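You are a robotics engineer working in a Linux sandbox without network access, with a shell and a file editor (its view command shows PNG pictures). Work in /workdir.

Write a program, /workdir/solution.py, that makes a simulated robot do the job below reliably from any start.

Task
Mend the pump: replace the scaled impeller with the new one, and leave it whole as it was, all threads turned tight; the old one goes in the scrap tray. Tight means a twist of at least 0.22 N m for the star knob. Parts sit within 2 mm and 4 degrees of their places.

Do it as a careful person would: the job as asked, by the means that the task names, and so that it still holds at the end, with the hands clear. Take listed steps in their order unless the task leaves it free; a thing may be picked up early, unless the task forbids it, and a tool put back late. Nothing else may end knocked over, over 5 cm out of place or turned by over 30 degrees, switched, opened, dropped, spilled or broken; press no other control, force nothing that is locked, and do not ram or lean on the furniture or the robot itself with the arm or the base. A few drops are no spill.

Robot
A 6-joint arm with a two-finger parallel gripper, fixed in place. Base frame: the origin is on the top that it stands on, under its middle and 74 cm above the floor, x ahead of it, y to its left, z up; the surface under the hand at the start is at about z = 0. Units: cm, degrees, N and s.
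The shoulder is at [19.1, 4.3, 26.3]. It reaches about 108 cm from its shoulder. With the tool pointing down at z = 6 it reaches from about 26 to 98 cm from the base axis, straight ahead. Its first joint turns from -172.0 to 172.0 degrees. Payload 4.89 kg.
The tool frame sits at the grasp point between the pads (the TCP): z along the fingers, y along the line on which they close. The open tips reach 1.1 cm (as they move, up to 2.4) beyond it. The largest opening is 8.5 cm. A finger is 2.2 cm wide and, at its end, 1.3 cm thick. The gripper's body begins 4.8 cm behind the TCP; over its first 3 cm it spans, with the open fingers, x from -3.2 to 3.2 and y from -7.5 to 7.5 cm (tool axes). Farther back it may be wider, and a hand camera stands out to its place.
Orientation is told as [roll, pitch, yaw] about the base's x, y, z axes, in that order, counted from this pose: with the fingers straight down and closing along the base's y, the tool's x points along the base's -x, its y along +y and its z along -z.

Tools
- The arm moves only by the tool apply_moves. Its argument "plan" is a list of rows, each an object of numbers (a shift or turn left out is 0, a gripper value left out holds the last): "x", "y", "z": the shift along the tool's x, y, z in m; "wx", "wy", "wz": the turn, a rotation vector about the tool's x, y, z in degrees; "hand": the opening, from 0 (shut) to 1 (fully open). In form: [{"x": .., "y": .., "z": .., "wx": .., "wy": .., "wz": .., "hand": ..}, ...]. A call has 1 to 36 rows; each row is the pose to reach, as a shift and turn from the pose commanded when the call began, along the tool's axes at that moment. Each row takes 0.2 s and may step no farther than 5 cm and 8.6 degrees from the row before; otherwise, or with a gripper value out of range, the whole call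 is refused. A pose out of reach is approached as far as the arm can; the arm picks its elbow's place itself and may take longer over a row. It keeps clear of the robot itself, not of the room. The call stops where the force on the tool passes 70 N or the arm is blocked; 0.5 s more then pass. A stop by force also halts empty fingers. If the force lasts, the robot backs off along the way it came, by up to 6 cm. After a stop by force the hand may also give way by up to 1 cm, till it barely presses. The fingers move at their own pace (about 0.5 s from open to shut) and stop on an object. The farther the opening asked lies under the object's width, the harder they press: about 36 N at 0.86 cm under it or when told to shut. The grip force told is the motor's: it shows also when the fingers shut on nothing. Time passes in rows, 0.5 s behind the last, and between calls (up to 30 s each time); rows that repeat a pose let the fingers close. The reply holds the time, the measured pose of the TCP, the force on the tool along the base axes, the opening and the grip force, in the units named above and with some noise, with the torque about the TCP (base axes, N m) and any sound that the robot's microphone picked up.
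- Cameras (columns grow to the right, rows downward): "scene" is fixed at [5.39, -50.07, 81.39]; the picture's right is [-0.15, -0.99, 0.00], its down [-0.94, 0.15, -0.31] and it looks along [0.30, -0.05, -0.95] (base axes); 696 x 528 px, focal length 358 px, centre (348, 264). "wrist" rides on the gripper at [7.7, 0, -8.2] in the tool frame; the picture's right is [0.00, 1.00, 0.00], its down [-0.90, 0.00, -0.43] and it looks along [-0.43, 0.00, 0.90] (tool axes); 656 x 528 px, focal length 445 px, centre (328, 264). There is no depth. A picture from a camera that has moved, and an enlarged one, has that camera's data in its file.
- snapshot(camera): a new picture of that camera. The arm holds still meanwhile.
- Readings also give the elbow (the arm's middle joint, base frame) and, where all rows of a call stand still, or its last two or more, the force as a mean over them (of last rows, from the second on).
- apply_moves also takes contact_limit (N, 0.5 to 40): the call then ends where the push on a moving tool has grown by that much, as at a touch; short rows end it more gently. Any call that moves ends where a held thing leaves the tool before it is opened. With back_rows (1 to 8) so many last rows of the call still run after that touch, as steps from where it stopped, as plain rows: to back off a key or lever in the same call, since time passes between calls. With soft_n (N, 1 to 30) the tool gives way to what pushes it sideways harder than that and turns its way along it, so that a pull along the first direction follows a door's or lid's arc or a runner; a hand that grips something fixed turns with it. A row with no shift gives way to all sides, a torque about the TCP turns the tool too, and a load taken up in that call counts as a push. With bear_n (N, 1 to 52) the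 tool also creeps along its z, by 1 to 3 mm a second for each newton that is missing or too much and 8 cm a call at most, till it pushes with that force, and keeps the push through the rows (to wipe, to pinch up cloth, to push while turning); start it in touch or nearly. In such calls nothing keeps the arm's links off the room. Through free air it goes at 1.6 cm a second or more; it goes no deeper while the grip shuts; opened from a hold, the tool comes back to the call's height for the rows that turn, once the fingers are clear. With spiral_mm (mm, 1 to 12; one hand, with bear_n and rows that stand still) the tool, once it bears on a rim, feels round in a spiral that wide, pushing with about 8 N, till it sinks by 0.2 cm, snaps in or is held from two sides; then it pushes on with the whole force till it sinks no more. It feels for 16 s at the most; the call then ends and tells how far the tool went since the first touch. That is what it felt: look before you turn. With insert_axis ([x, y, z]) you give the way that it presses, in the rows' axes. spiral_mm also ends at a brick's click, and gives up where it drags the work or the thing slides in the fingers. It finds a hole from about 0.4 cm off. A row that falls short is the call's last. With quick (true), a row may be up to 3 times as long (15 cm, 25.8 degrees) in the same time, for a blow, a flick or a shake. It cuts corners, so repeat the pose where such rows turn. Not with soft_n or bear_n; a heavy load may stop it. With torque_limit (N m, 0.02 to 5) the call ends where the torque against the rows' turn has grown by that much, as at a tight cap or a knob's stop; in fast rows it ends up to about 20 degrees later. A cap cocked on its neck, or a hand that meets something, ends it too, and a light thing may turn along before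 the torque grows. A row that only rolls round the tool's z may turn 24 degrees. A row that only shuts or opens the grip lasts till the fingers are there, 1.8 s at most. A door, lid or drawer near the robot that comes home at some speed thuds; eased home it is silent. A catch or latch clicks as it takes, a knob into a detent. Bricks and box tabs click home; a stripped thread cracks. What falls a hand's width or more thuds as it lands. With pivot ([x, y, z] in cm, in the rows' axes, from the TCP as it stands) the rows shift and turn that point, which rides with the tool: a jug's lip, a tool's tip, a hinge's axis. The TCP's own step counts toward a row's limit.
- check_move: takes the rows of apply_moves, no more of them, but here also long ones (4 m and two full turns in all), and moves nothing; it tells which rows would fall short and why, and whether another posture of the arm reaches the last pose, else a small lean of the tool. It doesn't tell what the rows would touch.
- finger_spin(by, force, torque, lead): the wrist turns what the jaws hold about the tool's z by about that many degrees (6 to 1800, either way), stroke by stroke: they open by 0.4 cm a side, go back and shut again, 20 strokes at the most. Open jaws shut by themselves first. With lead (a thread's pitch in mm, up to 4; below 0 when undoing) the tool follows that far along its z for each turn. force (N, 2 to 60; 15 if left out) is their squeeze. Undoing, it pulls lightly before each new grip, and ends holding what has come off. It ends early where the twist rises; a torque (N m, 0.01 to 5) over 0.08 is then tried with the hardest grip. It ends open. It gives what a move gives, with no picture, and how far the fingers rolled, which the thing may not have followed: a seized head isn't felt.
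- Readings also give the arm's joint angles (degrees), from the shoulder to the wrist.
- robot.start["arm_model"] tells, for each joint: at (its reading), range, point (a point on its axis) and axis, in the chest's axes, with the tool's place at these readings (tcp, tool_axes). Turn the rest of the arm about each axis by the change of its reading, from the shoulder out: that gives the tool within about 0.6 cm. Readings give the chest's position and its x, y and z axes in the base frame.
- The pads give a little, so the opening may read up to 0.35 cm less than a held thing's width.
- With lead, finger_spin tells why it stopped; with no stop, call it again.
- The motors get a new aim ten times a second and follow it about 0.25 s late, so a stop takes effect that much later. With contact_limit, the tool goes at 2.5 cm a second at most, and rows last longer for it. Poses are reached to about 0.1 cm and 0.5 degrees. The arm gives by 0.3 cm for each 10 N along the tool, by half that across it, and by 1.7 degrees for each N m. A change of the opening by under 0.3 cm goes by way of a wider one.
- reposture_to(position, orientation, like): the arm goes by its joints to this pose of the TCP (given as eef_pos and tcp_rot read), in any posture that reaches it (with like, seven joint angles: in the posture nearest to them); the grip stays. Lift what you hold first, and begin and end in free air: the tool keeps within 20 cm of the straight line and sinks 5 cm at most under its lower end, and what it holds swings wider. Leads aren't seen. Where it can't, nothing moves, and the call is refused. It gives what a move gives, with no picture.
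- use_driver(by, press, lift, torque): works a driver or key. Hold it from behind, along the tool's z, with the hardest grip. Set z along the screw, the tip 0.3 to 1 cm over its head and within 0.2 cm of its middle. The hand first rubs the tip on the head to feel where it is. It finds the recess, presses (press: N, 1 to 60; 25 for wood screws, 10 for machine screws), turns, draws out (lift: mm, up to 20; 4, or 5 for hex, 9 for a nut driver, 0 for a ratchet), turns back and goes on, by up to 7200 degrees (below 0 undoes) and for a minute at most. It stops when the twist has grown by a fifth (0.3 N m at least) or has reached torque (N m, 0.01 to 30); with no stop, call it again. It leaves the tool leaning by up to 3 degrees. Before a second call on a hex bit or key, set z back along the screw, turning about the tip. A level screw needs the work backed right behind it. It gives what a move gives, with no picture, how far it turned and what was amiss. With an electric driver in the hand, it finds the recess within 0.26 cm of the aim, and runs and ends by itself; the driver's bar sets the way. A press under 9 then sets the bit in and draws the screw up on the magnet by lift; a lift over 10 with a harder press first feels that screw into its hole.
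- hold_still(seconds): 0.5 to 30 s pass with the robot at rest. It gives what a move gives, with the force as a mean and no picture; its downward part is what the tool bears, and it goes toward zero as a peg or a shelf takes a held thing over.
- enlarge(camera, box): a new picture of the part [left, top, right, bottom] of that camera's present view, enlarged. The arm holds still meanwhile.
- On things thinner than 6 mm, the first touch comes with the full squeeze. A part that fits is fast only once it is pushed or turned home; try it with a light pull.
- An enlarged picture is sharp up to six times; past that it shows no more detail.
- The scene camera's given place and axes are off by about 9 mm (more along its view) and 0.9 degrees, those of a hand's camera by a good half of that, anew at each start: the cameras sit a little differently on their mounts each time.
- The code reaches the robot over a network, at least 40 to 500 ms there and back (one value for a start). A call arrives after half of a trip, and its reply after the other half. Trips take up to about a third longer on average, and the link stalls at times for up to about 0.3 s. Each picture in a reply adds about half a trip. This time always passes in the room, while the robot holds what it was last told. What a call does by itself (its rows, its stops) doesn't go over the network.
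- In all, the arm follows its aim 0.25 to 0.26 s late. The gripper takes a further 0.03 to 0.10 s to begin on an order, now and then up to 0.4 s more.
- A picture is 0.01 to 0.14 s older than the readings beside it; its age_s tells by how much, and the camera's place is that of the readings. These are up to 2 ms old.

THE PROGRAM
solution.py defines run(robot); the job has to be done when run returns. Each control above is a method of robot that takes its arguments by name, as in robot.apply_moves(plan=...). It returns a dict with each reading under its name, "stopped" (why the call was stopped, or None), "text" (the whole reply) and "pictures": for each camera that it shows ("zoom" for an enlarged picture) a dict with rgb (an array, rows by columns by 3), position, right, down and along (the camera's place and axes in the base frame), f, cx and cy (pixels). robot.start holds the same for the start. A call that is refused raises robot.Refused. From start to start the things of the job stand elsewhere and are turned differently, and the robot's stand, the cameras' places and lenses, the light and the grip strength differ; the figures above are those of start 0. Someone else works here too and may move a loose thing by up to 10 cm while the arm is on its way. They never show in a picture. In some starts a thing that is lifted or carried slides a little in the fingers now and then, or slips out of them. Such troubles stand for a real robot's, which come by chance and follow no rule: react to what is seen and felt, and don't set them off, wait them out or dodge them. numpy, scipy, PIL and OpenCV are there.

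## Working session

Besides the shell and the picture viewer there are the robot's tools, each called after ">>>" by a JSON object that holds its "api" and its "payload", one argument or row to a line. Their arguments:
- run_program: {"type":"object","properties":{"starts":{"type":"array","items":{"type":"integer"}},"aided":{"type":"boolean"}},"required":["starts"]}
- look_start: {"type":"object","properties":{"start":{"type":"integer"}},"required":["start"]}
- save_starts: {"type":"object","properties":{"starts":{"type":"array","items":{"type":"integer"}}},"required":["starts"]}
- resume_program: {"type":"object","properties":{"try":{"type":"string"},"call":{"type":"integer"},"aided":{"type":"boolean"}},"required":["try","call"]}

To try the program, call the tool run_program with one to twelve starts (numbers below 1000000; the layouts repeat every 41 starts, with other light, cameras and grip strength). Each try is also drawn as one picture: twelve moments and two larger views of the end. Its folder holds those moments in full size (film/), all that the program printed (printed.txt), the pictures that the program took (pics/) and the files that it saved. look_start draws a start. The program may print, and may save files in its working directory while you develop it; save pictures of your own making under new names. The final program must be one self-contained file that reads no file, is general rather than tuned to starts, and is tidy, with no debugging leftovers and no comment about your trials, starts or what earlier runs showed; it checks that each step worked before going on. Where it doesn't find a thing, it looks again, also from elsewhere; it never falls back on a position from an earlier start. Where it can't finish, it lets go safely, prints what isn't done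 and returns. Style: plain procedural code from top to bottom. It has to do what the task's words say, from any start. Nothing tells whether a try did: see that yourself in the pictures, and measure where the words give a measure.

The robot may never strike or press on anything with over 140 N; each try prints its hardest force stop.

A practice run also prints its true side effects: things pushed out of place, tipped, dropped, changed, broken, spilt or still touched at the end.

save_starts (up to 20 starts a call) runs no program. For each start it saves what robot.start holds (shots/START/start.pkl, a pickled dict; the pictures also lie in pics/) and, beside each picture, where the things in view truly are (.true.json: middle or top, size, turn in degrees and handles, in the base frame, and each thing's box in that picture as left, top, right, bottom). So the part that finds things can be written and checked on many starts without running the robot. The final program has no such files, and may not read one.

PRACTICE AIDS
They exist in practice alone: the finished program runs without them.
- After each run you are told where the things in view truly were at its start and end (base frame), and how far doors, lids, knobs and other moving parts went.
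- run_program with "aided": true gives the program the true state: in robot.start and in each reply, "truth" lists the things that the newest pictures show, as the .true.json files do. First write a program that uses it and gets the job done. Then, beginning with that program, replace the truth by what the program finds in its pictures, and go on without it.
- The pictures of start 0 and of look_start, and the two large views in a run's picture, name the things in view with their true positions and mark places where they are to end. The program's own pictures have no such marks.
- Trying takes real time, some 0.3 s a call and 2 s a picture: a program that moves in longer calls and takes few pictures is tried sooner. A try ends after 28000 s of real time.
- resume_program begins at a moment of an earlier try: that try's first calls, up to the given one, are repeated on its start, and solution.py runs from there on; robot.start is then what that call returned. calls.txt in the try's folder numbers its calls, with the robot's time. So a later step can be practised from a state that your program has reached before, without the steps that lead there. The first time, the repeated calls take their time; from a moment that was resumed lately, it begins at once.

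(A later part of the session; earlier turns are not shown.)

```bash
cd /workdir && cat src/c_motion.py src/d_finding.py
```

```text
# ---------------------------------------------------------------- moving the arm

def take_reading(job, reply):
    job.reading = reply
    job.hand = (np.array(reply["eef_pos"], float),
                Rotation.from_euler("xyz", reply["tcp_rot"], degrees=True).as_matrix())
    return reply


def heading(job, point):
    """The first joint's angle when the hand points down at this point."""
    x, y = point[:2] - job.base
    return np.degrees(np.arctan2(y, x) - np.arcsin(min(1.0, WRIST_OFFSET / np.hypot(x, y))))


def wrist_angle(job, pose):
    return wrap(heading(job, pose[0]) - yaw_of(pose[1]))


def within_reach(job, point):
    """The point, moved towards or away from the base as far as the downward hand needs to get there."""
    x, y = point[:2] - job.base
    nearest = 24 + 17 * ramp(np.degrees(np.arctan2(y, x)), 45, 58) * ramp(point[2], 5, 28)
    farthest = np.hypot(WRIST_OFFSET, 9 + np.sqrt(max(0, ARM_LENGTH ** 2 - (point[2] - 2) ** 2)))
    radius = np.hypot(x, y)
    return np.r_[job.base + np.array([x, y]) * np.clip(radius, nearest, farthest) / radius, point[2]]


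def send(job, poses, opening=None, **options):
    """Move the hand through poses in one call and keep track of the commanded pose. True if it was stopped."""
    rows = []
    for pose in poses:
        shift, rotation = compose(inverse(job.aim), pose)
        values = np.r_[TOOL_AXES @ shift / 100, TOOL_AXES @ turn_of(rotation)]
        rows.append(dict(zip(("x", "y", "z", "wx", "wy", "wz"), values.tolist())))
        if opening is not None:
            rows[-1]["hand"] = float(np.clip(opening / WIDEST, 0, 1))
    reply = take_reading(job, job.robot.apply_moves(plan=rows, **options))
    goal = poses[-1]
    miss, twist = job.hand[0] - goal[0], turn_of(job.hand[1] @ goal[1].T)
    astray = np.linalg.norm(miss) > 0.5 or np.linalg.norm(twist) > 2
    job.aim = job.hand if reply["stopped"] or astray else (goal[0] + miss / 3, turn(twist / 3) @ goal[1])
    if job.held and reply["grip_width"] < job.held.shape["narrowest"]:
        job.held.pose, job.held = compose(job.hand, job.grasp), None
        raise RuntimeError("a part has slipped out of the fingers")
    if "out of reach" in reply["text"] and astray:
        raise RuntimeError("a place is out of the arm's reach")
    return bool(reply["stopped"])


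def follow(job, poses, **options):
    """Move along a path of any length. True if it was stopped."""
    return any(send(job, poses[first:first + 20], **options) for first in range(0, len(poses), 20))


def line(start, goal, step=4.0):
    """Even steps from one pose to another."""
    shift, twist = goal[0] - start[0], turn_of(goal[1] @ start[1].T)
    count = int(max(np.linalg.norm(shift) / step, np.linalg.norm(twist) / 7.5)) + 1
    return [(start[0] + shift * k / count, turn(twist * k / count) @ start[1]) for k in range(1, count + 1)]


def sweep(job, start, goal):
    """Eased steps round the front of the base, with the wrist staying between its stops."""
    ends = []
    for position, rotation in (start, goal):
        x, y = position[:2] - job.base
        ends.append(np.r_[np.hypot(x, y), np.arctan2(y, x), position[2], wrist_angle(job, (position, rotation)),
                          turn_of(rotation @ yawed(-yaw_of(rotation)))])

    def pose_at(share):
        radius, bearing, z, wrist, *lean = ends[0] + share * (ends[1] - ends[0])
        position = within_reach(job, np.r_[job.base + radius * np.array([np.cos(bearing), np.sin(bearing)]), z])
        return position, turn(lean) @ yawed(heading(job, position) - wrist)

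    rough = [pose_at(share) for share in np.linspace(0, 1, 61)]
    fastest = max(max(np.linalg.norm(b[0] - a[0]) / 4.0, np.linalg.norm(turn_of(b[1] @ a[1].T)) / 7.5)
                  for a, b in zip(rough, rough[1:]))
    shares = np.linspace(0, 1, int(60 * 1.5 * fastest) + 2)[1:]
    return [pose_at(share) for share in shares ** 2 * (3 - 2 * shares)]


def glide(job, goal, **options):
    """Move straight through free air."""
    if follow(job, line(job.aim, goal), **options):
        raise RuntimeError("the arm was stopped on its way")


def touch(job, goal, limit=4.0):
    """Move straight and slowly. True if something was touched on the way."""
    return follow(job, line(job.aim, goal, 0.5), contact_limit=limit)


def settle(job, goal):
    """Bring the measured position of the hand onto the goal, against the play in the joints."""
    glide(job, goal)
    for tolerance in (0.04, 0.05, 0.06, 0.08):
        if apart(job.hand[0], goal[0]) < tolerance:
            return
        job.aim = (job.hand[0], goal[1])
        glide(job, goal)


def safe_height(job):
    """The height of the TCP at which the fingers and what they hold pass over the pump."""
    return PUMP_TOP + 1.5 + (job.held.shape["hold"] + 0.5 if job.held else 2.5)


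def travel(job, goal, opening=None):
    """Rise to a safe height, go across, and end over the goal or at it."""
    height = max(safe_height(job), goal[0][2])
    start = (within_reach(job, at_height(job.aim[0], max(height, job.aim[0][2]))), job.aim[1])
    rise = line(job.aim, start, 2.5) if np.linalg.norm(start[0] - job.aim[0]) > 0.3 else []
    if follow(job, rise + sweep(job, start, (at_height(goal[0], height), goal[1])), opening=opening):
        raise RuntimeError("the arm was stopped on its way")


def set_fingers(job, opening):
    send(job, [job.aim], opening)
    return job.reading["grip_width"]


def hand_for(job, angles):
    """The hand's pose for these joint angles."""
    model = job.robot.start["arm_model"]
    position, rotation = np.array(model["tcp"]), np.array(model["tool_axes"]).T
    for point, axis, change in reversed(list(zip(model["point"], model["axis"], angles - np.array(model["at"])))):
        swing = turn(change * np.array(axis))
        position, rotation = point + swing @ (position - point), swing @ rotation
    chest = (np.array(job.reading["chest position"]), np.array(job.reading["chest axes"]).T)
    return compose(chest, (position, rotation @ TOOL_AXES))


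def take_working_posture(job):
    """If the arm leans backwards over its base, swing it clear of the camera's pole and bring it over the top."""
    for _ in range(3):
        if abs(wrap(job.reading["joint angles"][0] - heading(job, job.hand[0]))) < 30:
            return
        swing = yawed(-35 * np.sign(job.hand[0][1]))
        travel(job, (at_height(job.base, 50) + swing @ at_height(job.hand[0][:2] - job.base, 0), swing @ job.hand[1]))
        for first in job.reading["joint angles"][0] * np.array([0.7, 0.5, 0.3, 0.9]):
            like = np.array([first, -5, 0, 80, 75, 90, first])
            position, rotation = hand_for(job, like)
            orientation = Rotation.from_matrix(rotation).as_euler("xyz", degrees=True)
            try:
                take_reading(job, job.robot.reposture_to(position=position.tolist(), orientation=orientation.tolist(),
                                                         like=like.tolist()))
            except job.robot.Refused:
                continue
            job.aim = job.hand
            return
    raise RuntimeError("the arm could not be brought into its working posture")


# ---------------------------------------------------------------- finding things

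def look(job):
    picture = job.robot.snapshot(camera="wrist")["pictures"]["wrist"]
    return view_of(picture, job.mount, job.reading["grip_width"])


def overhead(job, point, height, wrist=None):
    """The hand pointing down over a point, with the wrist at this angle or as it is."""
    wrist = np.clip(wrist_angle(job, job.aim), -WRIST_RANGE, WRIST_RANGE) if wrist is None else wrist
    return at_height(point, height), yawed(heading(job, point) - wrist)


def judge_pump(view, guess):
    """How well the pump fits near a guess, and the cover's pose there."""
    pose = search_pump(view, guess[0], 4, 0.3)[0][1]
    return np.mean(pump_marks(view, pose)[0]), pose


def pump_in_scene(job):
    view = view_of(job.robot.snapshot(camera="scene")["pictures"]["scene"])
    rows, columns = view["clear"].shape
    results = []
    for _, guess in search_pump(view, at_height(job.base + [25, 0], 0), 95, 0.7, count=3):
        pixels = project(view, guess[0] + box_corners((-14, 14), (-14, 14), (2,)))
        box = np.clip(np.r_[pixels.min(0), pixels.max(0)], 0, [columns, rows] * 2).astype(int)
        if min(box[2:] - box[:2]) > 30:
            zoom = job.robot.enlarge(camera="scene", box=box.tolist())["pictures"]["zoom"]
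            results.append(judge_pump(view_of(zoom), guess))
    return best_of(results)


def find_pump(job):
    """A rough pose of the cover on the pump, from the scene camera or else from the hand's."""
    quality, pose = pump_in_scene(job)
    for bearing in np.radians([0, -35, -70, -105, 35, 70]):
        if quality > PUMP_MATCH:
            break
        travel(job, overhead(job, job.base + 45 * np.array([np.cos(bearing), np.sin(bearing)]), 50, 0))
        view = look(job)
        quality, pose = best_of([judge_pump(view, guess) for _, guess in search_pump(view, job.hand[0], 55, 0.6, 3)]
                                + [pump_in_scene(job)])
    if quality <= PUMP_MATCH:
        raise RuntimeError("the pump was not found")
    return pose


def measure_pump(job, views, guess):
    """Solve for the pump's pose and for how the hand's camera sits on its mount, from views all round."""
    marks = np.array([[0, 0, PUMP_TOP]] + [[x, 0, KNOB_SEAT + KNOB["height"]] for x in (-STUD_X, STUD_X)])
    sightings = []
    for view in views:
        position, rotation = search_pump(view, guess[0], 5, 0.3)[0][1]
        yaw = yaw_of(guess[1]) + wrap(yaw_of(rotation) - yaw_of(guess[1]), 180)
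        sightings += [(view["picture"], mark, project(view, top)) for mark, quality, top
                      in zip(marks, *pump_marks(view, (position, yawed(yaw)))) if quality > 0.45]

    def pump(values):
        return at_height(values[6:8], 0), yawed(values[8])

    def misses(values):
        return np.concatenate([project(camera_of(picture, values[:6]), place(pump(values), mark)) - pixel
                               for picture, mark, pixel in sightings] + [values[:6]])

    solution = least_squares(misses, np.r_[job.mount, guess[0][:2], yaw_of(guess[1])], loss="soft_l1", f_scale=0.5)
    if len(sightings) < 2 * len(views) or np.median(abs(solution.fun)) > 0.8:
        raise RuntimeError("the pump could not be measured")
    job.mount, job.pump = solution.x[:6], pump(solution.x)


def survey(job):
    """Look at the pump and the table round it from above."""
    guess = find_pump(job)
    views = []
    for wrist, height, side in ((-135, 40, 5), (-45, 40, -5), (45, 40, 5), (135, 40, -5), (90, 25, 0), (-90, 25, 0)):
        position, rotation = overhead(job, guess[0], height, wrist)
        travel(job, (position + side * rotation[:, 1], rotation), WIDEST)
        views.append(look(job))
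    measure_pump(job, views, guess)
    views = [view_of(view["picture"], job.mount, WIDEST) for view in views[:4]]
    job.grid = level_grid(job.pump[0], 50, 1.0)
    wood, seen = np.sum([plan_of(view, "wood", job.grid, 0)[:2] for view in views], axis=0)
    nearest_seen = tuple(distance_transform_edt(seen < 0.5, return_distances=False, return_indices=True))
    job.table = cv2.medianBlur((wood > 0.45 * seen)[nearest_seen].astype(np.uint8), 3) > 0
    for thing in (job.tray, job.new):
        thing.pose = job.pump
        if any(spot(job, view, thing, 45) for view in views):
            job.table |= apart(job.grid, thing.pose[0]) < thing.shape["radius"] + 3
        else:
            find(job, thing)


def spot(job, view, thing, radius):
    """Note the pose of a thing if this view shows it standing on the table near its last place."""
    shape, last = thing.shape, thing.pose
    others = [other.pose[0] for other in job.things if other is not thing and other.shape is shape]
    found = [pose for quality, pose in search_upright(view, shape, at_height(last[0], thing.floor), radius)
             if quality > PART_MATCH and all(np.linalg.norm(pose[0] - other) > 2 for other in others)]
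    if found:
        position, rotation = min(found, key=lambda pose: apart(pose[0], last[0]))
        yaw = yaw_of(last[1]) + wrap(yaw_of(rotation) - yaw_of(last[1]), shape["repeat"] or 360)
        thing.pose = (position, yawed(yaw))
    return bool(found)


def handy(job, points):
    """Whether the hand can work freely at these places of the table."""
    bearing = np.degrees(np.arctan2(points[..., 1] - job.base[1], points[..., 0] - job.base[0]))
    radius = apart(points, job.base)
    return (radius > 34 + 9 * ramp(bearing, 40, 55)) & (radius < 85) & (bearing > -92) & (bearing < 110)


def find(job, thing):
    """Look for a loose thing from higher and higher, and then from all round the pump."""
    last = thing.pose[0]
    ring = [job.pump[0] + yawed(angle) @ [20, 0, 0] for angle in range(0, 360, 90)]
    for point, height, wrist in ([(last, 30, None), (last, 40, -90), (last, 40, 90)]
                                 + [(point, 45, wrist) for point in ring for wrist in (-90, 90)]):
        if point is last or handy(job, point):
            travel(job, overhead(job, point, height, wrist))
            if spot(job, look(job), thing, height):
                return
    raise RuntimeError(f"the {thing.shape['name']} was not found")


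def obstacle_heights(job, but):
    """For each cell of the grid, how high things may stand there. What is not known is taken for a slope."""
    heights = np.minimum(27, 1.5 * distance_transform_edt(~job.table) + 2) * ~job.table
    heights[apart(job.grid, job.pump[0]) < 13] = 0
    heights[apart(job.grid, job.pump[0]) < 9.5] = PUMP_TOP
    for thing in job.things:
        if thing is not but:
            covered = apart(job.grid, thing.pose[0]) < thing.shape["radius"] + 0.5
            heights[covered] = np.maximum(heights[covered], thing.pose[0][2] + thing.shape["height"])
    return heights.astype(np.float32)


def roomiest(job, thing, poses):
    """Of these poses of the hand, the one with the most room round it that the wrist can take."""
    heights = obstacle_heights(job, thing)

    def cost(pose):
        points = place(pose, HAND_HULL)
        crowding = np.maximum(0, sample(heights, points[:, :2] - job.grid[0, 0, :2]) - points[:, 2]).sum()
        wrist = wrist_angle(job, pose)
        return crowding + abs(wrist - wrist_angle(job, job.aim)) / 200 + 1000 * (abs(wrist) > WRIST_RANGE)

    return min(poses, key=cost)


def parking_place(job, thing):
    """A bare place on the table, near the pump, with room for the thing and the hand. The cover has first choice."""
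    heights = obstacle_heights(job, thing)
    if thing is not job.cover and job.cover.fitted:
        heights[apart(job.grid, parking_place(job, job.cover)) < COVER["radius"]] = COVER["height"]
    room = np.minimum(distance_transform_edt(np.pad(heights == 0, 1))[1:-1, 1:-1],
                      distance_transform_edt(heights < PUMP_TOP) - 1.5)
    needed = max(4.5, thing.shape["radius"])
    score = np.minimum(room, needed + 3.5) - apart(job.grid, job.pump[0]) / 20 - 100 * ~handy(job, job.grid)
    best = np.unravel_index(score.argmax(), score.shape)
    if room[best] < needed:
        raise RuntimeError(f"there is no room to put the {thing.shape['name']} down")
    return job.grid[best]


def is_bare(job, view, point, radius):
    """Whether the view shows nothing but table round this point. What else it shows there is noted."""
    wood, seen, _ = plan_of(view, "wood", job.grid, 0)
    taken = cv2.medianBlur((seen - wood > 0.5).astype(np.uint8), 3) > 0
    job.table &= ~(taken & (apart(job.grid, point) < radius + 2))
    return not taken[apart(job.grid, point) < radius].any()
```

```bash
cd /workdir && cat src/e_handling.py src/f_job.py; cat dev/trace.py dev/x3.py dev/build.sh dev/L
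```

```text
# ---------------------------------------------------------------- picking up and putting down

def grasps(job, thing):
    """Poses of the hand that hold a standing thing from above: a knob by its flats, the cover along its ears."""
    shape, position = thing.shape, thing.pose[0] + thing.shape["hold"] * UP
    first = yaw_of(thing.pose[1]) + shape["repeat"] / 2
    return [(position, yawed(first + angle)) for angle in range(0, 360, shape["repeat"] or 15)]


def refit(job, thing, slack=0.7, lift=0.02):
    """Measure a standing thing again, close to where it is thought to be. Gives how far off that was, or None."""
    view = look(job)
    quality, pose = fit_upright(view, thing.shape, thing.pose, slack, lift)
    if quality < PART_MATCH:
        return None
    off = np.linalg.norm(pose[0] - thing.pose[0])
    yaw = yaw_of(thing.pose[1]) + wrap(yaw_of(pose[1]) - yaw_of(thing.pose[1]), thing.shape["repeat"] or 360)
    thing.pose = (pose[0], yawed(yaw))
    return off


def nearest_grasp(job, thing):
    return min(grasps(job, thing), key=lambda pose: np.linalg.norm(turn_of(pose[1].T @ job.aim[1])))


def reach_round(job, thing):
    """From over a thing, lower the open fingers round it. False if it is not there or something is in the way."""
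    for height in (4.5, 0):
        if touch(job, raised(nearest_grasp(job, thing), height), 5):
            return False
        off = refit(job, thing)
        if off is None or off > 1.0:
            return False
    glide(job, nearest_grasp(job, thing))
    return True


def check_grip(job):
    """Measure how the held thing sits in the hand; it may have slid or tipped between the pads."""
    shape, view = job.held.shape, look(job)
    view.update(origin=place(inverse(view["hand"]), view["origin"]), axes=view["axes"] @ view["hand"][1])
    spin = 10 if shape["repeat"] else 0.1
    freedom = (0.5, 0.15, 0.5, 1, 6, spin)
    quality, grasp = best_of(fit(view, shape, (job.grasp[0], job.grasp[1] @ yawed(angle)), freedom)
                             for angle in ((0, 30) if shape is KNOB else (0,)))
    if quality < 0.62:
        quality, grasp = best_of([(quality, grasp)] + [
            fit(view, shape, nudged(job.grasp, shape, np.array([x, 0, z, 0, tip, 0])), freedom, (14, 9, 6, 4, 2, 2))
            for x in (-0.6, 0, 0.6) for z in (0, -0.7, -1.4, -2.1) for tip in (-12, 0, 12)])
    if quality < PART_MATCH:
        raise RuntimeError(f"the {shape['name']} does not sit in the fingers as it should")
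    if tilt_of(grasp[1].T @ job.grasp[1]) < 1.5:
        untipped = job.grasp[1] @ yawed(yaw_of(job.grasp[1].T @ grasp[1]))
        grasp = fit(view, shape, (grasp[0], untipped), (0.5, 0.15, 0.5, 0.02, 0.02, spin), (5, 3, 2))[1]
    job.grasp = grasp
    return quality


def sits_well(job):
    return np.linalg.norm(job.grasp[0] + job.held.shape["hold"] * UP) < 0.7 and tilt_of(job.grasp[1]) < 6


def take_hold(job, thing):
    """Shut the fingers on the thing that they are round."""
    width = set_fingers(job, 0)
    if not -0.45 < width - thing.shape["width"] < 0.45:
        raise RuntimeError(f"the fingers did not get hold of the {thing.shape['name']}")
    job.held, job.grasp = thing, compose(inverse(job.hand), thing.pose)


def draw_up(job, height):
    """Lift the held thing a little. If it sticks or slides in the fingers, it is set back."""
    thing, start = job.held, job.aim
    stuck = touch(job, raised(start, height), 15)
    check_grip(job)
    if stuck or not sits_well(job):
        touch(job, start)
        let_go(job)
        raise RuntimeError(f"the {thing.shape['name']} does not come up with the fingers")


def pick_up(job, thing):
    """Take a loose thing from the table, wherever it stands by now."""
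    for _ in range(5):
        travel(job, roomiest(job, thing, grasps(job, thing)), thing.shape["width"] + 2.5)
        last = thing.pose[0]
        if not spot(job, look(job), thing, 14):
            find(job, thing)
        elif apart(last, thing.pose[0]) < 3:
            travel(job, nearest_grasp(job, thing))
            if reach_round(job, thing):
                take_hold(job, thing)
                draw_up(job, 1.5)
                return
    raise RuntimeError(f"the {thing.shape['name']} could not be picked up")


def holding_at(job, pose):
    """The pose of the hand that brings the held thing to this pose."""
    return compose(pose, inverse(job.grasp))


def let_go(job):
    """Open the fingers a little and draw them up, clear of the thing."""
    thing, job.held = job.held, None
    if thing:
        thing.pose = (compose(job.hand, job.grasp)[0], yawed(yaw_of(job.hand[1] @ job.grasp[1])))
    set_fingers(job, job.reading["grip_width"] + 1.6)
    glide(job, raised(job.aim, 4.5))


def carry_over(job, goal):
    """Carry the held thing over a goal, turned so that the hand has room. Gives the pose that it is to take."""
    turns = [holding_at(job, (goal, yawed(angle))) for angle in range(0, 360, 15)]
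    hand = roomiest(job, job.held, turns)
    travel(job, hand)
    return compose(hand, job.grasp)


def lower(job, goal):
    """Lower the held thing to its goal. Gives how far above the goal it came to rest."""
    if not touch(job, holding_at(job, raised(goal, 2.0))):
        check_grip(job)
        if not touch(job, holding_at(job, raised(goal, -1.0))):
            raise RuntimeError(f"the {job.held.shape['name']} found nothing to stand on")
    return compose(job.hand, job.grasp)[0][2] - goal[0][2]


def view_past_load(job, point):
    """A view of the table round a point that the held thing does not hide."""
    hand = overhead(job, point, 36)
    travel(job, (point + 36 * UP + 5 * hand[1][:, 0], hand[1]))
    view = look(job)
    for solid in place(compose(view["hand"], job.grasp), job.held.shape["solids"]):
        hide(view, solid)
    return view


def park(job):
    """Stand the held thing on a bare place of the table."""
    thing = job.held
    for _ in range(6):
        point = parking_place(job, thing)
        if is_bare(job, view_past_load(job, point), point, max(3.5, thing.shape["radius"] - 1)):
            if lower(job, carry_over(job, point)) < 0.5:
                let_go(job)
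                return
            job.table &= apart(job.grid, point) > 3
    raise RuntimeError(f"the {thing.shape['name']} could not be put down")


# ---------------------------------------------------------------- work on the pump

def seat_of(job, thing):
    return compose(job.pump, thing.seat)


def over_seat(job, thing, opening):
    """Bring the empty hand over a part on the pump, with the fingers across the line of the studs."""
    position = seat_of(job, thing)[0] + thing.shape["hold"] * UP
    travel(job, roomiest(job, thing, [(position, job.pump[1] @ yawed(angle)) for angle in (0, 180)]), opening)


def spin(job, by, **options):
    """Turn a knob by strokes of the fingers. Gives why that ended early, or an empty text."""
    reply = take_reading(job, job.robot.finger_spin(by=by, force=30, lead=PITCH if by > 0 else -PITCH, **options))
    job.aim = job.hand
    return reply["stopped"] or ""


def centre_on_knob(job, knob):
    """Measure how high a knob is on its stud, and set the open fingers straight round it again."""
    if refit(job, knob, 0.1, 0.4) is None:
        raise RuntimeError("a star knob is not on its stud")
    glide(job, (knob.pose[0] + KNOB["hold"] * UP, yawed(yaw_of(job.hand[1]))))


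def reach_knob(job, knob):
    over_seat(job, knob, KNOB["width"] + 1.6)
    if refit(job, knob, 0.1, 0.4) is None or touch(job, nearest_grasp(job, knob), 5):
        raise RuntimeError("a star knob could not be reached")
    centre_on_knob(job, knob)


def unscrew(job, knob):
    reach_knob(job, knob)
    for _ in range(8):
        if "come off" in spin(job, -1800):
            set_fingers(job, 0)
            job.held, job.grasp = knob, (-KNOB["hold"] * UP, LEVEL)
            draw_up(job, 1.5)
            park(job)
            return
        centre_on_knob(job, knob)
    raise RuntimeError("a star knob does not come off")


def lift_cover(job, cover):
    travel(job, roomiest(job, cover, grasps(job, cover)), COVER["width"] + 2.5)
    if not reach_round(job, cover):
        raise RuntimeError("the cover could not be reached")
    take_hold(job, cover)
    draw_up(job, 3.0)
    park(job)


def scrap(job, old):
    over_seat(job, old, SCALED["width"] + 1.8)
    grasp = (old.pose[0] + SCALED["hold"] * UP, job.aim[1])
    if touch(job, grasp, 5):
        raise RuntimeError("the scaled impeller could not be reached")
    glide(job, grasp)
    take_hold(job, old)
    draw_up(job, 1.5)
    for _ in range(4):
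        last = job.tray.pose[0]
        if spot(job, view_past_load(job, last), job.tray, 14) and apart(last, job.tray.pose[0]) < 4:
            if lower(job, carry_over(job, at_height(job.tray.pose[0], TRAY_FLOOR))) < 0.5:
                let_go(job)
                return
    raise RuntimeError("the scaled impeller could not be put in the tray")


def height_over(job, goal):
    return compose(job.hand, job.grasp)[0][2] - goal[0][2]


def insert(job, goal, entry):
    """Set the held part down into its goal; it meets its guide at the entry's height above that.

    Gives how far above the goal it came to rest."""
    travel(job, holding_at(job, goal))
    check_grip(job)
    for height in (entry + 1.0, entry + 0.4):
        if touch(job, holding_at(job, raised(goal, height))):
            raise RuntimeError(f"something is in the way of the {job.held.shape['name']}")
        check_grip(job)
    settle(job, holding_at(job, raised(goal, entry + 0.3)))
    for push in (4, 12):
        touch(job, raised(job.aim, -height_over(job, goal) - 0.8), push)
        if height_over(job, goal) < 0.2:
            return height_over(job, goal)
    send(job, [job.aim] * 3, bear_n=10, spiral_mm=4)
    job.aim = job.hand
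    return height_over(job, goal)


def upright_goal(job, thing, height, yaws):
    """The pose over a part's seat that holds it with the hand turned to one of these yaws against the pump."""
    position = at_height(seat_of(job, thing)[0], height)
    hand = roomiest(job, thing, [(position + thing.shape["hold"] * UP, job.pump[1] @ yawed(yaw)) for yaw in yaws])
    return position, yawed(yaw_of(hand[1] @ job.grasp[1]))


def fit_impeller(job, new):
    pick_up(job, new)
    if insert(job, upright_goal(job, new, IMPELLER_SEAT, (0, 180)), STUD_TOP - IMPELLER_SEAT - 1.5) > 0.3:
        raise RuntimeError("the new impeller does not go down on its shaft")
    let_go(job)


def fit_cover(job, cover):
    pick_up(job, cover)
    if insert(job, seat_of(job, cover), STUD_TOP - COVER_SEAT - 0.7) > 0.3:
        raise RuntimeError("the cover does not go down on its studs")
    let_go(job)


def screw_on(job, knob):
    pick_up(job, knob)
    if insert(job, upright_goal(job, knob, THREAD_START, (0, 180)), STUD_TOP - THREAD_START) > 0.35:
        raise RuntimeError("a star knob does not go on its stud")
    knob.pose, job.held = compose(job.hand, job.grasp), None
    for _ in range(8):
        ended = spin(job, 1800, torque=TIGHT)
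        centre_on_knob(job, knob)
        if "torque" in ended:
            let_go(job)
            return
    raise RuntimeError("a star knob does not get tight")


def carry_out(job, step, thing):
    for tries_left in (3, 2, 1, 0):
        try:
            return step(job, thing)
        except RuntimeError:
            if job.held or not tries_left:
                raise


def new_job(robot):
    job = SimpleNamespace(robot=robot, mount=np.zeros(6), held=None, things=[])
    take_reading(job, robot.start)
    job.aim = job.hand
    job.base = np.array(robot.start["chest position"][:2]) + robot.start["arm_model"]["point"][0][:2]
    job.knobs = [SimpleNamespace(shape=KNOB, seat=(np.array([x, 0, KNOB_SEAT]), LEVEL), floor=0, fitted=True) for x in (-STUD_X, STUD_X)]
    job.cover = SimpleNamespace(shape=COVER, seat=(COVER_SEAT * UP, LEVEL), floor=0, fitted=True)
    job.old = SimpleNamespace(shape=SCALED, seat=(IMPELLER_SEAT * UP, LEVEL), floor=0, fitted=True)
    job.new = SimpleNamespace(shape=IMPELLER, seat=(IMPELLER_SEAT * UP, LEVEL), floor=0, fitted=False)
    job.tray = SimpleNamespace(shape=TRAY, floor=0, fitted=False)
    return job


def prepare(job):
    take_working_posture(job)
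    survey(job)
    for thing in job.knobs + [job.cover, job.old]:
        thing.pose = seat_of(job, thing)
    job.things = job.knobs + [job.cover, job.old, job.new, job.tray]


def run(robot):
    job = new_job(robot)
    prepare(job)
    for knob in job.knobs:
        carry_out(job, unscrew, knob)
    carry_out(job, lift_cover, job.cover)
    job.cover.fitted = False
    carry_out(job, scrap, job.old)
    carry_out(job, fit_impeller, job.new)
    carry_out(job, fit_cover, job.cover)
    for knob in job.knobs:
        carry_out(job, screw_on, knob)
    travel(job, overhead(job, job.pump[0], 35), WIDEST)
    look(job)


# ---- development tracing (not part of the final program)
import time as _time, traceback as _tb, functools as _ft
_F = {}
def _log(*a):
    print(*a, file=_F['f'], flush=True)
def _fmt(v):
    if isinstance(v, SimpleNamespace):
        return 'job' if hasattr(v, 'robot') else v.shape['name']
        return 'view' if 'smooth' in v else v.get('name', 'dict')
    if isinstance(v, tuple) and len(v) == 2 and isinstance(v[0], np.ndarray) and isinstance(v[1], np.ndarray) and v[1].shape == (3, 3):
        return '(%.2f %.2f %.2f y%.1f t%.1f,%.1f)' % (*v[0], yaw_of(v[1]), *np.degrees(v[1][:2, 2]))
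    if isinstance(v, np.ndarray):
        return str(np.round(v, 2).tolist()) if v.size < 12 else 'arr'
    if isinstance(v, (list, tuple)):
        return '[' + ' '.join(map(_fmt, v)) + ']' if len(v) < 7 else 'list%d' % len(v)
    if isinstance(v, (float, np.floating)):
        return '%.2f' % v
    return str(v)
def _traced(name, f):
    def g(*a, **k):
        _F['d'] += 1
        pre = '  ' * _F['d']
        if name in _LOUD: _log(pre + '>' + name, *[_fmt(x) for x in a if _fmt(x) != 'job'])
        try:
            r = f(*a, **k)
        except Exception as e:
            _log(pre + '!' + name, repr(e)); raise
        finally:
            _F['d'] -= 1
        extra = ''
        job = a[0] if a and isinstance(a[0], SimpleNamespace) else None
        if name == 'check_grip': extra = 'grasp=' + _fmt(job.grasp) + ' part=' + _fmt(compose(job.hand, job.grasp))
        if name in ('refit', 'spot', 'find', 'centre_on_knob'): extra = 'pose=' + _fmt([x for x in a if hasattr(x, 'shape') and isinstance(x, SimpleNamespace)][0].pose)
        if name == 'pump_marks': r_ = r; _log(pre + '<marks', _fmt(r[0])); return r
        if name == 'measure_pump': extra = _fmt(job.mount) + _fmt(job.pump)
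        if name == 'settle': extra = 'hand=' + _fmt(job.hand)
        _log(pre + '<' + name, *([] if name in _LOUD else [_fmt(x) for x in a if _fmt(x) not in ('job', 'view')]), '->', _fmt(r), extra)
        return r
    return g
_LOUD = 'survey unscrew lift_cover scrap fit_impeller fit_cover screw_on pick_up park insert find let_go stand_up hunt recover tighten inspect'.split()
for _n in _LOUD + 'measure_pump judge_pump pump_marks refit spot check_grip search_upright settle lower is_bare parking_place reach_round centre_on_knob search_lying'.split():
    if _n in globals(): globals()[_n] = _traced(_n, globals()[_n])
class _Proxy:
    def __init__(s, robot):
        s._r = robot; s.start = robot.start; s.Refused = robot.Refused; s.n = 0; s.truth = {}
    def __getattr__(s, name):
        def call(**k):
            s.n += 1
            r = getattr(s._r, name)(**k)
            pre = '  ' * (_F['d'] + 1) + '#%d %s' % (s.n, name[:5])
            if 'eef_pos' in r:
                known = ('clock', 'eef_pos', 'tcp_rot', 'force', 'torque', 'grip_width', 'gripper_force', 'joint angles', 'elbow', 'chest', 'joints allow', 'mean force')
                _log(pre, len(k.get('plan', [])), {a: b for a, b in k.items() if a != 'plan'} or '', 't%.0f' % r['clock'], r['eef_pos'], r['tcp_rot'], 'F', r['force'], 'Tz', r['torque'][2], 'w', r['grip_width'], 'j7', r['joint angles'][6],
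                     ' | '.join(l[:110] for l in r['text'].split('\n') if not l.startswith(known)))
            else:
                _log(pre, k.get('camera'))
            seen = []
            for t in r.get('truth') or []:
                if 'centre' in t and t['name'] != 'leaflet':
                    line = '%s %s y%s t%s z%s' % (t['name'], t['centre'][:2], t['yaw'], t.get('tilt'), t['foot_top_z'][0])
                    if line not in s.truth: seen.append(line)
                    s.truth[line] = 1
            if seen: _log('      TRUE', ' ; '.join(seen))
            return r
        return call
_run = run
def run(robot):
    _F['f'] = open('log.txt', 'w'); _F['d'] = 0
    try:
        _run(_Proxy(robot))
    except Exception:
        _log(_tb.format_exc()); print(_tb.format_exc()[-300:])

def run(robot):
    job = new_job(robot); prepare(job)
    if np.linalg.norm(np.array(robot.start['eef_pos']) - [39, 26, 34]) < 2:
        def twist(deg, n, step=1.0):
            out = []; y0 = yaw_of(job.hand[1])
            for i in range(n):
                send(job, [(job.aim[0], yawed(deg) @ job.aim[1])] * 3)
                out.append((round(wrap(yaw_of(job.hand[1]) - y0), 1), job.reading['torque'][2]))
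            _log('TWIST', out)
        knob = job.knobs[0]
        reach_knob(job, knob); set_fingers(job, 0); twist(1.5, 20)
        set_fingers(job, 5.3); spin(job, -90); centre_on_knob(job, knob); spin(job, 1800, torque=0.3); centre_on_knob(job, knob)
        glide(job, nearest_grasp(job, knob)); set_fingers(job, 0); twist(1.5, 20)
        set_fingers(job, 5.3); spin(job, 1800, torque=0.3); centre_on_knob(job, knob)
        glide(job, nearest_grasp(job, knob)); set_fingers(job, 0); twist(-2, 40); set_fingers(job, 5.3)
        return
    job.cover.fitted = False
    for i in range(7):
        try:
            pick_up(job, job.new)
            travel(job, overhead(job, job.pump[0], 25)); check_grip(job)
            park(job)
        except RuntimeError as e:
            _log('EVENT', e)
            if job.held: park(job)
            else:
                travel(job, overhead(job, job.hand[0], 30)); look(job)
                if 'not found' in str(e): return
#!/bin/bash
cd /workdir
if [ "$1" = final ]; then cat src/*.py > solution.py; else cat src/*.py $1 dev/trace.py > solution.py; fi
python -m pyflakes solution.py 2>/dev/null || python -c "import ast;ast.parse(open('/workdir/solution.py').read())"
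#!/bin/bash
# L run [from-pattern] [n] [width]: condensed log
f=/workdir/runs/$1/log.txt
grep -v "^ *File\|^    [a-z~^]\|snaps\|<search_upright\|<marks" $f | sed -e 's/^ *//; s/contact_limit/cl/; s/stopped in row/STOP/; s/the force on the tool changed by as much.*/touch/; s/, / /g; s/ apply / /' | awk -v p="$2" 'p==""||f||$0~p{f=1;print}' | head -${3:-60} | cut -c1-${4:-170}
```

```bash
cd /workdir && grep -n "TWIST\|finge" runs/015_start12/log.txt | cut -c1-900; for s in 0 42 43 44 45 50 51 54 55 70 74; do echo == $s; grep -n "EVENT\|^ *!" runs/015_start$s/log.txt | cut -c1-150; done
```

```text
92:TWIST [(np.float64(1.4), -0.02), (np.float64(2.9), -0.07), (np.float64(4.1), -0.1), (np.float64(5.7), -0.08), (np.float64(7.1), -0.06), (np.float64(8.8), -0.04), (np.float64(10.2), -0.03), (np.float64(11.7), -0.04), (np.float64(13.2), -0.01), (np.float64(15.0), -0.03), (np.float64(16.5), -0.03), (np.float64(17.9), -0.05), (np.float64(19.1), 0.01), (np.float64(20.9), -0.04), (np.float64(22.4), -0.01), (np.float64(23.9), -0.07), (np.float64(25.1), 0.0), (np.float64(26.6), -0.01), (np.float64(28.4), -0.02), (np.float64(29.9), -0.04)]
94:  #47 finge 0 {'by': -90, 'force': 30, 'lead': -1.0} t103 [43.42, 25.36, 14.74] [0.1, -0.1, 89.9] F [-0.5, 0.2, 0.3] Tz -0.01 w 5.12 j7 -73.1 fingers rolled: -90.0 | strokes: 2
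100:  #50 finge 0 {'by': 1800, 'force': 30, 'lead': 1.0, 'torque': 0.3} t121 [43.47, 25.47, 14.85] [-0.1, -0.1, -2.6] F [-0.8, 0.2, -0.1] Tz -0.03 w 5.17 j7 19.8 fingers rolled: 137.0 | strokes: 3 | stopped: the twist at the wrist rose to the torque asked for
147:TWIST [(np.float64(0.8), -0.37), (np.float64(2.4), -0.03), (np.float64(3.8), 0.13), (np.float64(5.3), -0.47), (np.float64(6.8), -0.42), (np.float64(8.5), -0.09), (np.float64(9.9), 0.18), (np.float64(11.4), -0.41), (np.float64(13.0), 0.14), (np.float64(14.4), -0.37), (np.float64(16.3), 0.02), (np.float64(17.7), 0.15), (np.float64(19.2), 0.16), (np.float64(20.6), 0.04), (np.float64(22.2), 0.2), (np.float64(23.7), -0.18), (np.float64(25.2), 0.06), (np.float64(26.8), -0.03), (np.float64(28.4), 0.15), (np.float64(29.6), -0.16)]
149:  #76 finge 0 {'by': 1800, 'force': 30, 'lead': 1.0, 'torque': 0.3} t167 [43.37, 25.48, 14.78] [0.0, 0.0, 7.8] F [-0.5, 0.2, 0.3] Tz -0.04 w 5.16 j7 9.3 fingers rolled: 11.0 | strokes: 2 | stopped: the twist at the wrist rose to the torque asked for
219:TWIST [(np.float64(-1.7), 0.02), (np.float64(-3.6), 0.52), (np.float64(-5.5), 0.43), (np.float64(-7.5), 0.54), (np.float64(-9.2), 0.23), (np.float64(-11.2), 0.5), (np.float64(-13.4), 0.64), (np.float64(-15.3), 0.5), (np.float64(-17.1), 0.69), (np.float64(-19.2), 0.51), (np.float64(-20.9), 0.47), (np.float64(-23.0), 0.79), (np.float64(-24.9), 0.37), (np.float64(-26.7), 0.42), (np.float64(-28.9), 0.64), (np.float64(-30.6), 0.54), (np.float64(-32.6), 0.52), (np.float64(-34.6), 0.69), (np.float64(-36.9), 0.91), (np.float64(-38.8), 0.93), (np.float64(-40.6), 1.03), (np.float64(-42.7), 0.67), (np.float64(-44.8), 0.59), (np.float64(-46.6), 0.97), (np.float64(-48.8), 0.62), (np.float64(-50.9), 0.79), (np.float64(-52.9), 0.55), (np.float64(-55.0), 0.5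), (np.float64(-56.9), 0.7), (np.float64(-58.9), 0.62), (np.float64(-61.0), 0.57), (np.float64(-63.2), 0.35), (np.float64(-65.1), 0.43), (np.flo
== 0
112:EVENT a part has slipped out of the fingers
166:    !find RuntimeError('the new impeller was not found')
167:  !pick_up RuntimeError('the new impeller was not found')
168:EVENT the new impeller was not found
== 42
225:    !lower RuntimeError('a part has slipped out of the fingers')
226:  !park RuntimeError('a part has slipped out of the fingers')
227:EVENT a part has slipped out of the fingers
== 43
158:EVENT a part has slipped out of the fingers
== 44
== 45
== 50
== 51
== 54
== 55
331:    !lower RuntimeError('a part has slipped out of the fingers')
332:  !park RuntimeError('a part has slipped out of the fingers')
333:EVENT a part has slipped out of the fingers
387:    !find RuntimeError('the new impeller was not found')
388:  !pick_up RuntimeError('the new impeller was not found')
389:EVENT the new impeller was not found
== 70
211:  !pick_up RuntimeError('the new impeller does not come up with the fingers')
212:EVENT the new impeller does not come up with the fingers
== 74
157:EVENT a part has slipped out of the fingers
220:    !find RuntimeError('the new impeller was not found')
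221:  !pick_up RuntimeError('the new impeller was not found')
222:EVENT the new impeller was not found
```

```bash
cd /workdir && sed -n 85,115p runs/015_start0/log.txt | cut -c1-260; echo ......; sed -n 205,232p runs/015_start42/log.txt | cut -c1-260; echo; tail -12 runs/015_start42/log.txt | cut -c1-300
```

```text
      #38 apply 1  t82 [11.49, -64.93, 7.46] [-0.1, -0.4, -14.4] F [-0.3, 0.5, -0.6] Tz 0.0 w 3.78 j7 -82.8 
      #39 apply 2  t83 [11.42, -64.94, 12.0] [-0.1, -0.4, -14.4] F [-0.5, -1.3, -0.9] Tz -0.01 w 3.78 j7 -82.9 
    <let_go -> None 
  <park -> None 
  >pick_up new impeller
    #40 apply 5  t84 [11.54, -64.94, 19.64] [0.1, 0.1, -14.9] F [0.5, 0.0, -0.6] Tz 0.05 w 4.76 j7 -82.1 
    #41 snaps wrist
      <search_upright new impeller [11.47, -64.94, 0.0] 14 -> [[0.88 (11.56 -64.89 0.00 y-0.0 t-0.0,0.0)]] 
    <spot new impeller 14 -> True pose=(11.56 -64.89 0.00 y-0.0 t0.0,-0.0)
    #42 apply 1  t86 [11.65, -64.98, 19.65] [0.1, 0.1, -14.9] F [-0.6, 0.6, 0.3] Tz 0.0 w 4.76 j7 -82.0 
      #43 apply 16 {'contact_limit': 5} t90 [11.5, -64.89, 11.96] [0.1, 0.1, -14.9] F [0.2, 0.5, -0.7] Tz -0.04 w 4.76 j7 -82.1 
        #44 snaps wrist
      <refit new impeller -> 0.01 pose=(11.55 -64.90 0.01 y-0.0 t0.0,-0.0)
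      #45 apply 10 {'contact_limit': 5} t92 [11.53, -64.91, 7.46] [0.1, 0.1, -14.9] F [0.1, -0.4, -0.5] Tz 0.0 w 4.76 j7 -82.1 
        #46 snaps wrist
      <refit new impeller -> 0.02 pose=(11.56 -64.91 0.02 y-0.0 t0.0,-0.0)
      #47 apply 1  t94 [11.53, -64.9, 7.46] [0.1, 0.1, -14.9] F [0.5, -0.3, -0.2] Tz -0.02 w 4.76 j7 -82.1 
    <reach_round new impeller -> True 
    #48 apply 1  t95 [11.55, -64.91, 7.39] [-0.3, 0.1, -15.4] F [0.1, 0.5, -0.1] Tz -0.01 w 2.13 j7 -81.6 
      TRUE new impeller [11.6, -64.9] y-12.0 t1 z0.0
    #49 apply 4 {'contact_limit': 15} t96 [11.54, -64.86, 8.86] [-0.4, 0.1, -15.4] F [-0.3, 0.9, -0.9] Tz 0.0 w 2.13 j7 -81.6 
      TRUE new impeller [11.6, -64.9] y-12.0 t1 z1.5
      #50 snaps wrist
    <check_grip -> 0.93 grasp=(-0.02 0.01 -7.27 y15.4 t-0.1,-0.3) part=(11.50 -64.89 1.59 y0.0 t0.0,0.1)
  <pick_up -> None 
  #51 apply 15  t100 [20.29, -65.58, 24.86] [0.0, 0.5, -7.5] F [-0.7, -0.7, 0.1] Tz -0.01 w 0.0 j7 -81.6 heard: thud | stopped in row 13: the held thing left the tool; the commanded pose is now the measured one
      TRUE new impeller [14.3, -41.3] y-143.0 t62 z-2.9 ; scrap tray [30.9, -47.2] y173.0 t0 z0.0
EVENT a part has slipped out of the fingers
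  #52 apply 4  t101 [20.23, -65.55, 30.01] [-0.1, -0.1, -7.5] F [0.5, -0.6, 0.3] Tz -0.01 w 0.0 j7 -81.8 
      TRUE new impeller [23.8, -38.6] y-33.0 t63 z-2.4 ; scrap tray [30.9, -47.3] y174.0 t0 z0.0
  #53 snaps wrist
......
    #92 apply 1  t174 [17.55, -78.94, 7.44] [0.0, 0.2, -15.0] F [0.4, -0.1, -0.3] Tz 0.03 w 2.19 j7 -76.3 
      TRUE new impeller [17.6, -78.9] y9.0 t0 z0.0
    #93 apply 4 {'contact_limit': 15} t175 [17.54, -78.92, 8.89] [-0.1, 0.1, -15.0] F [0.0, 0.2, -0.8] Tz -0.02 w 2.19 j7 -76.3 
      #94 snaps wrist
    <check_grip -> 0.90 grasp=(-0.06 -0.02 -7.30 y15.0 t-0.2,-0.0) part=(17.46 -78.93 1.59 y-0.0 t-0.1,0.1)
  <pick_up -> None 
  #95 apply 15  t179 [30.32, -64.85, 25.04] [0.2, 0.0, -4.2] F [-0.7, 0.0, -1.2] Tz 0.02 w 2.19 j7 -76.4 
      TRUE new impeller [30.4, -64.8] y20.0 t0 z17.6
    #96 snaps wrist
  <check_grip -> 0.95 grasp=(-0.07 -0.02 -7.29 y15.0 t-0.2,-0.0) part=(30.25 -64.84 17.75 y10.8 t-0.2,-0.2)
  >park
    <parking_place new impeller -> [17.45, -78.95, 0.0] 
    #97 apply 12  t183 [22.2, -80.18, 35.91] [0.0, 0.1, -15.0] F [0.3, 0.8, -1.5] Tz -0.01 w 2.19 j7 -73.0 
      TRUE new impeller [22.2, -80.2] y9.0 t0 z28.5
    #98 snaps wrist
    <is_bare [17.45, -78.95, 0.0] 3.50 -> True 
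    #99 apply 5  t185 [17.54, -78.96, 25.0] [0.0, 0.1, -15.0] F [-0.8, -0.2, -1.7] Tz 0.01 w 2.19 j7 -76.3 
      TRUE new impeller [17.5, -79.0] y9.0 t0 z17.6
      #100 apply 20 {'contact_limit': 4.0} t190 [17.61, -79.02, 15.22] [0.0, 0.1, -15.0] F [0.4, 0.7, 0.4] Tz -0.01 w 0.0 j7 -76.3 
      TRUE new impeller [18.2, -74.0] y11.0 t59 z-2.8
    !lower RuntimeError('a part has slipped out of the fingers')
  !park RuntimeError('a part has slipped out of the fingers')
EVENT a part has slipped out of the fingers
  #101 apply 7  t191 [17.61, -79.03, 15.36] [-0.1, 0.1, -15.0] F [0.7, -0.1, 1.2] Tz -0.01 w 0.0 j7 -76.3 stopped in row 1: the held thing left the tool; the commanded pose is now the measured one
      TRUE new impeller [18.2, -74.0] y10.0 t62 z-2.9
Traceback (most recent call last):
  File "solution.py", line 1073, in run
    park(job)


Traceback (most recent call last):
  File "solution.py", line 1152, in run
    _run(_Proxy(robot))
    ~~~~^^^^^^^^^^^^^^^
  File "solution.py", line 1078, in run
    travel(job, overhead(job, job.hand[0], 30)); look(job)
    ~~~~~~^^^^^^^^^^^^^^^^^^^^^^^^^^^^^^^^^^^^^
  File "solution.py", line 512, in travel
    raise RuntimeError("the arm was stopped on its way")
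RuntimeError: the arm was stopped on its way
```

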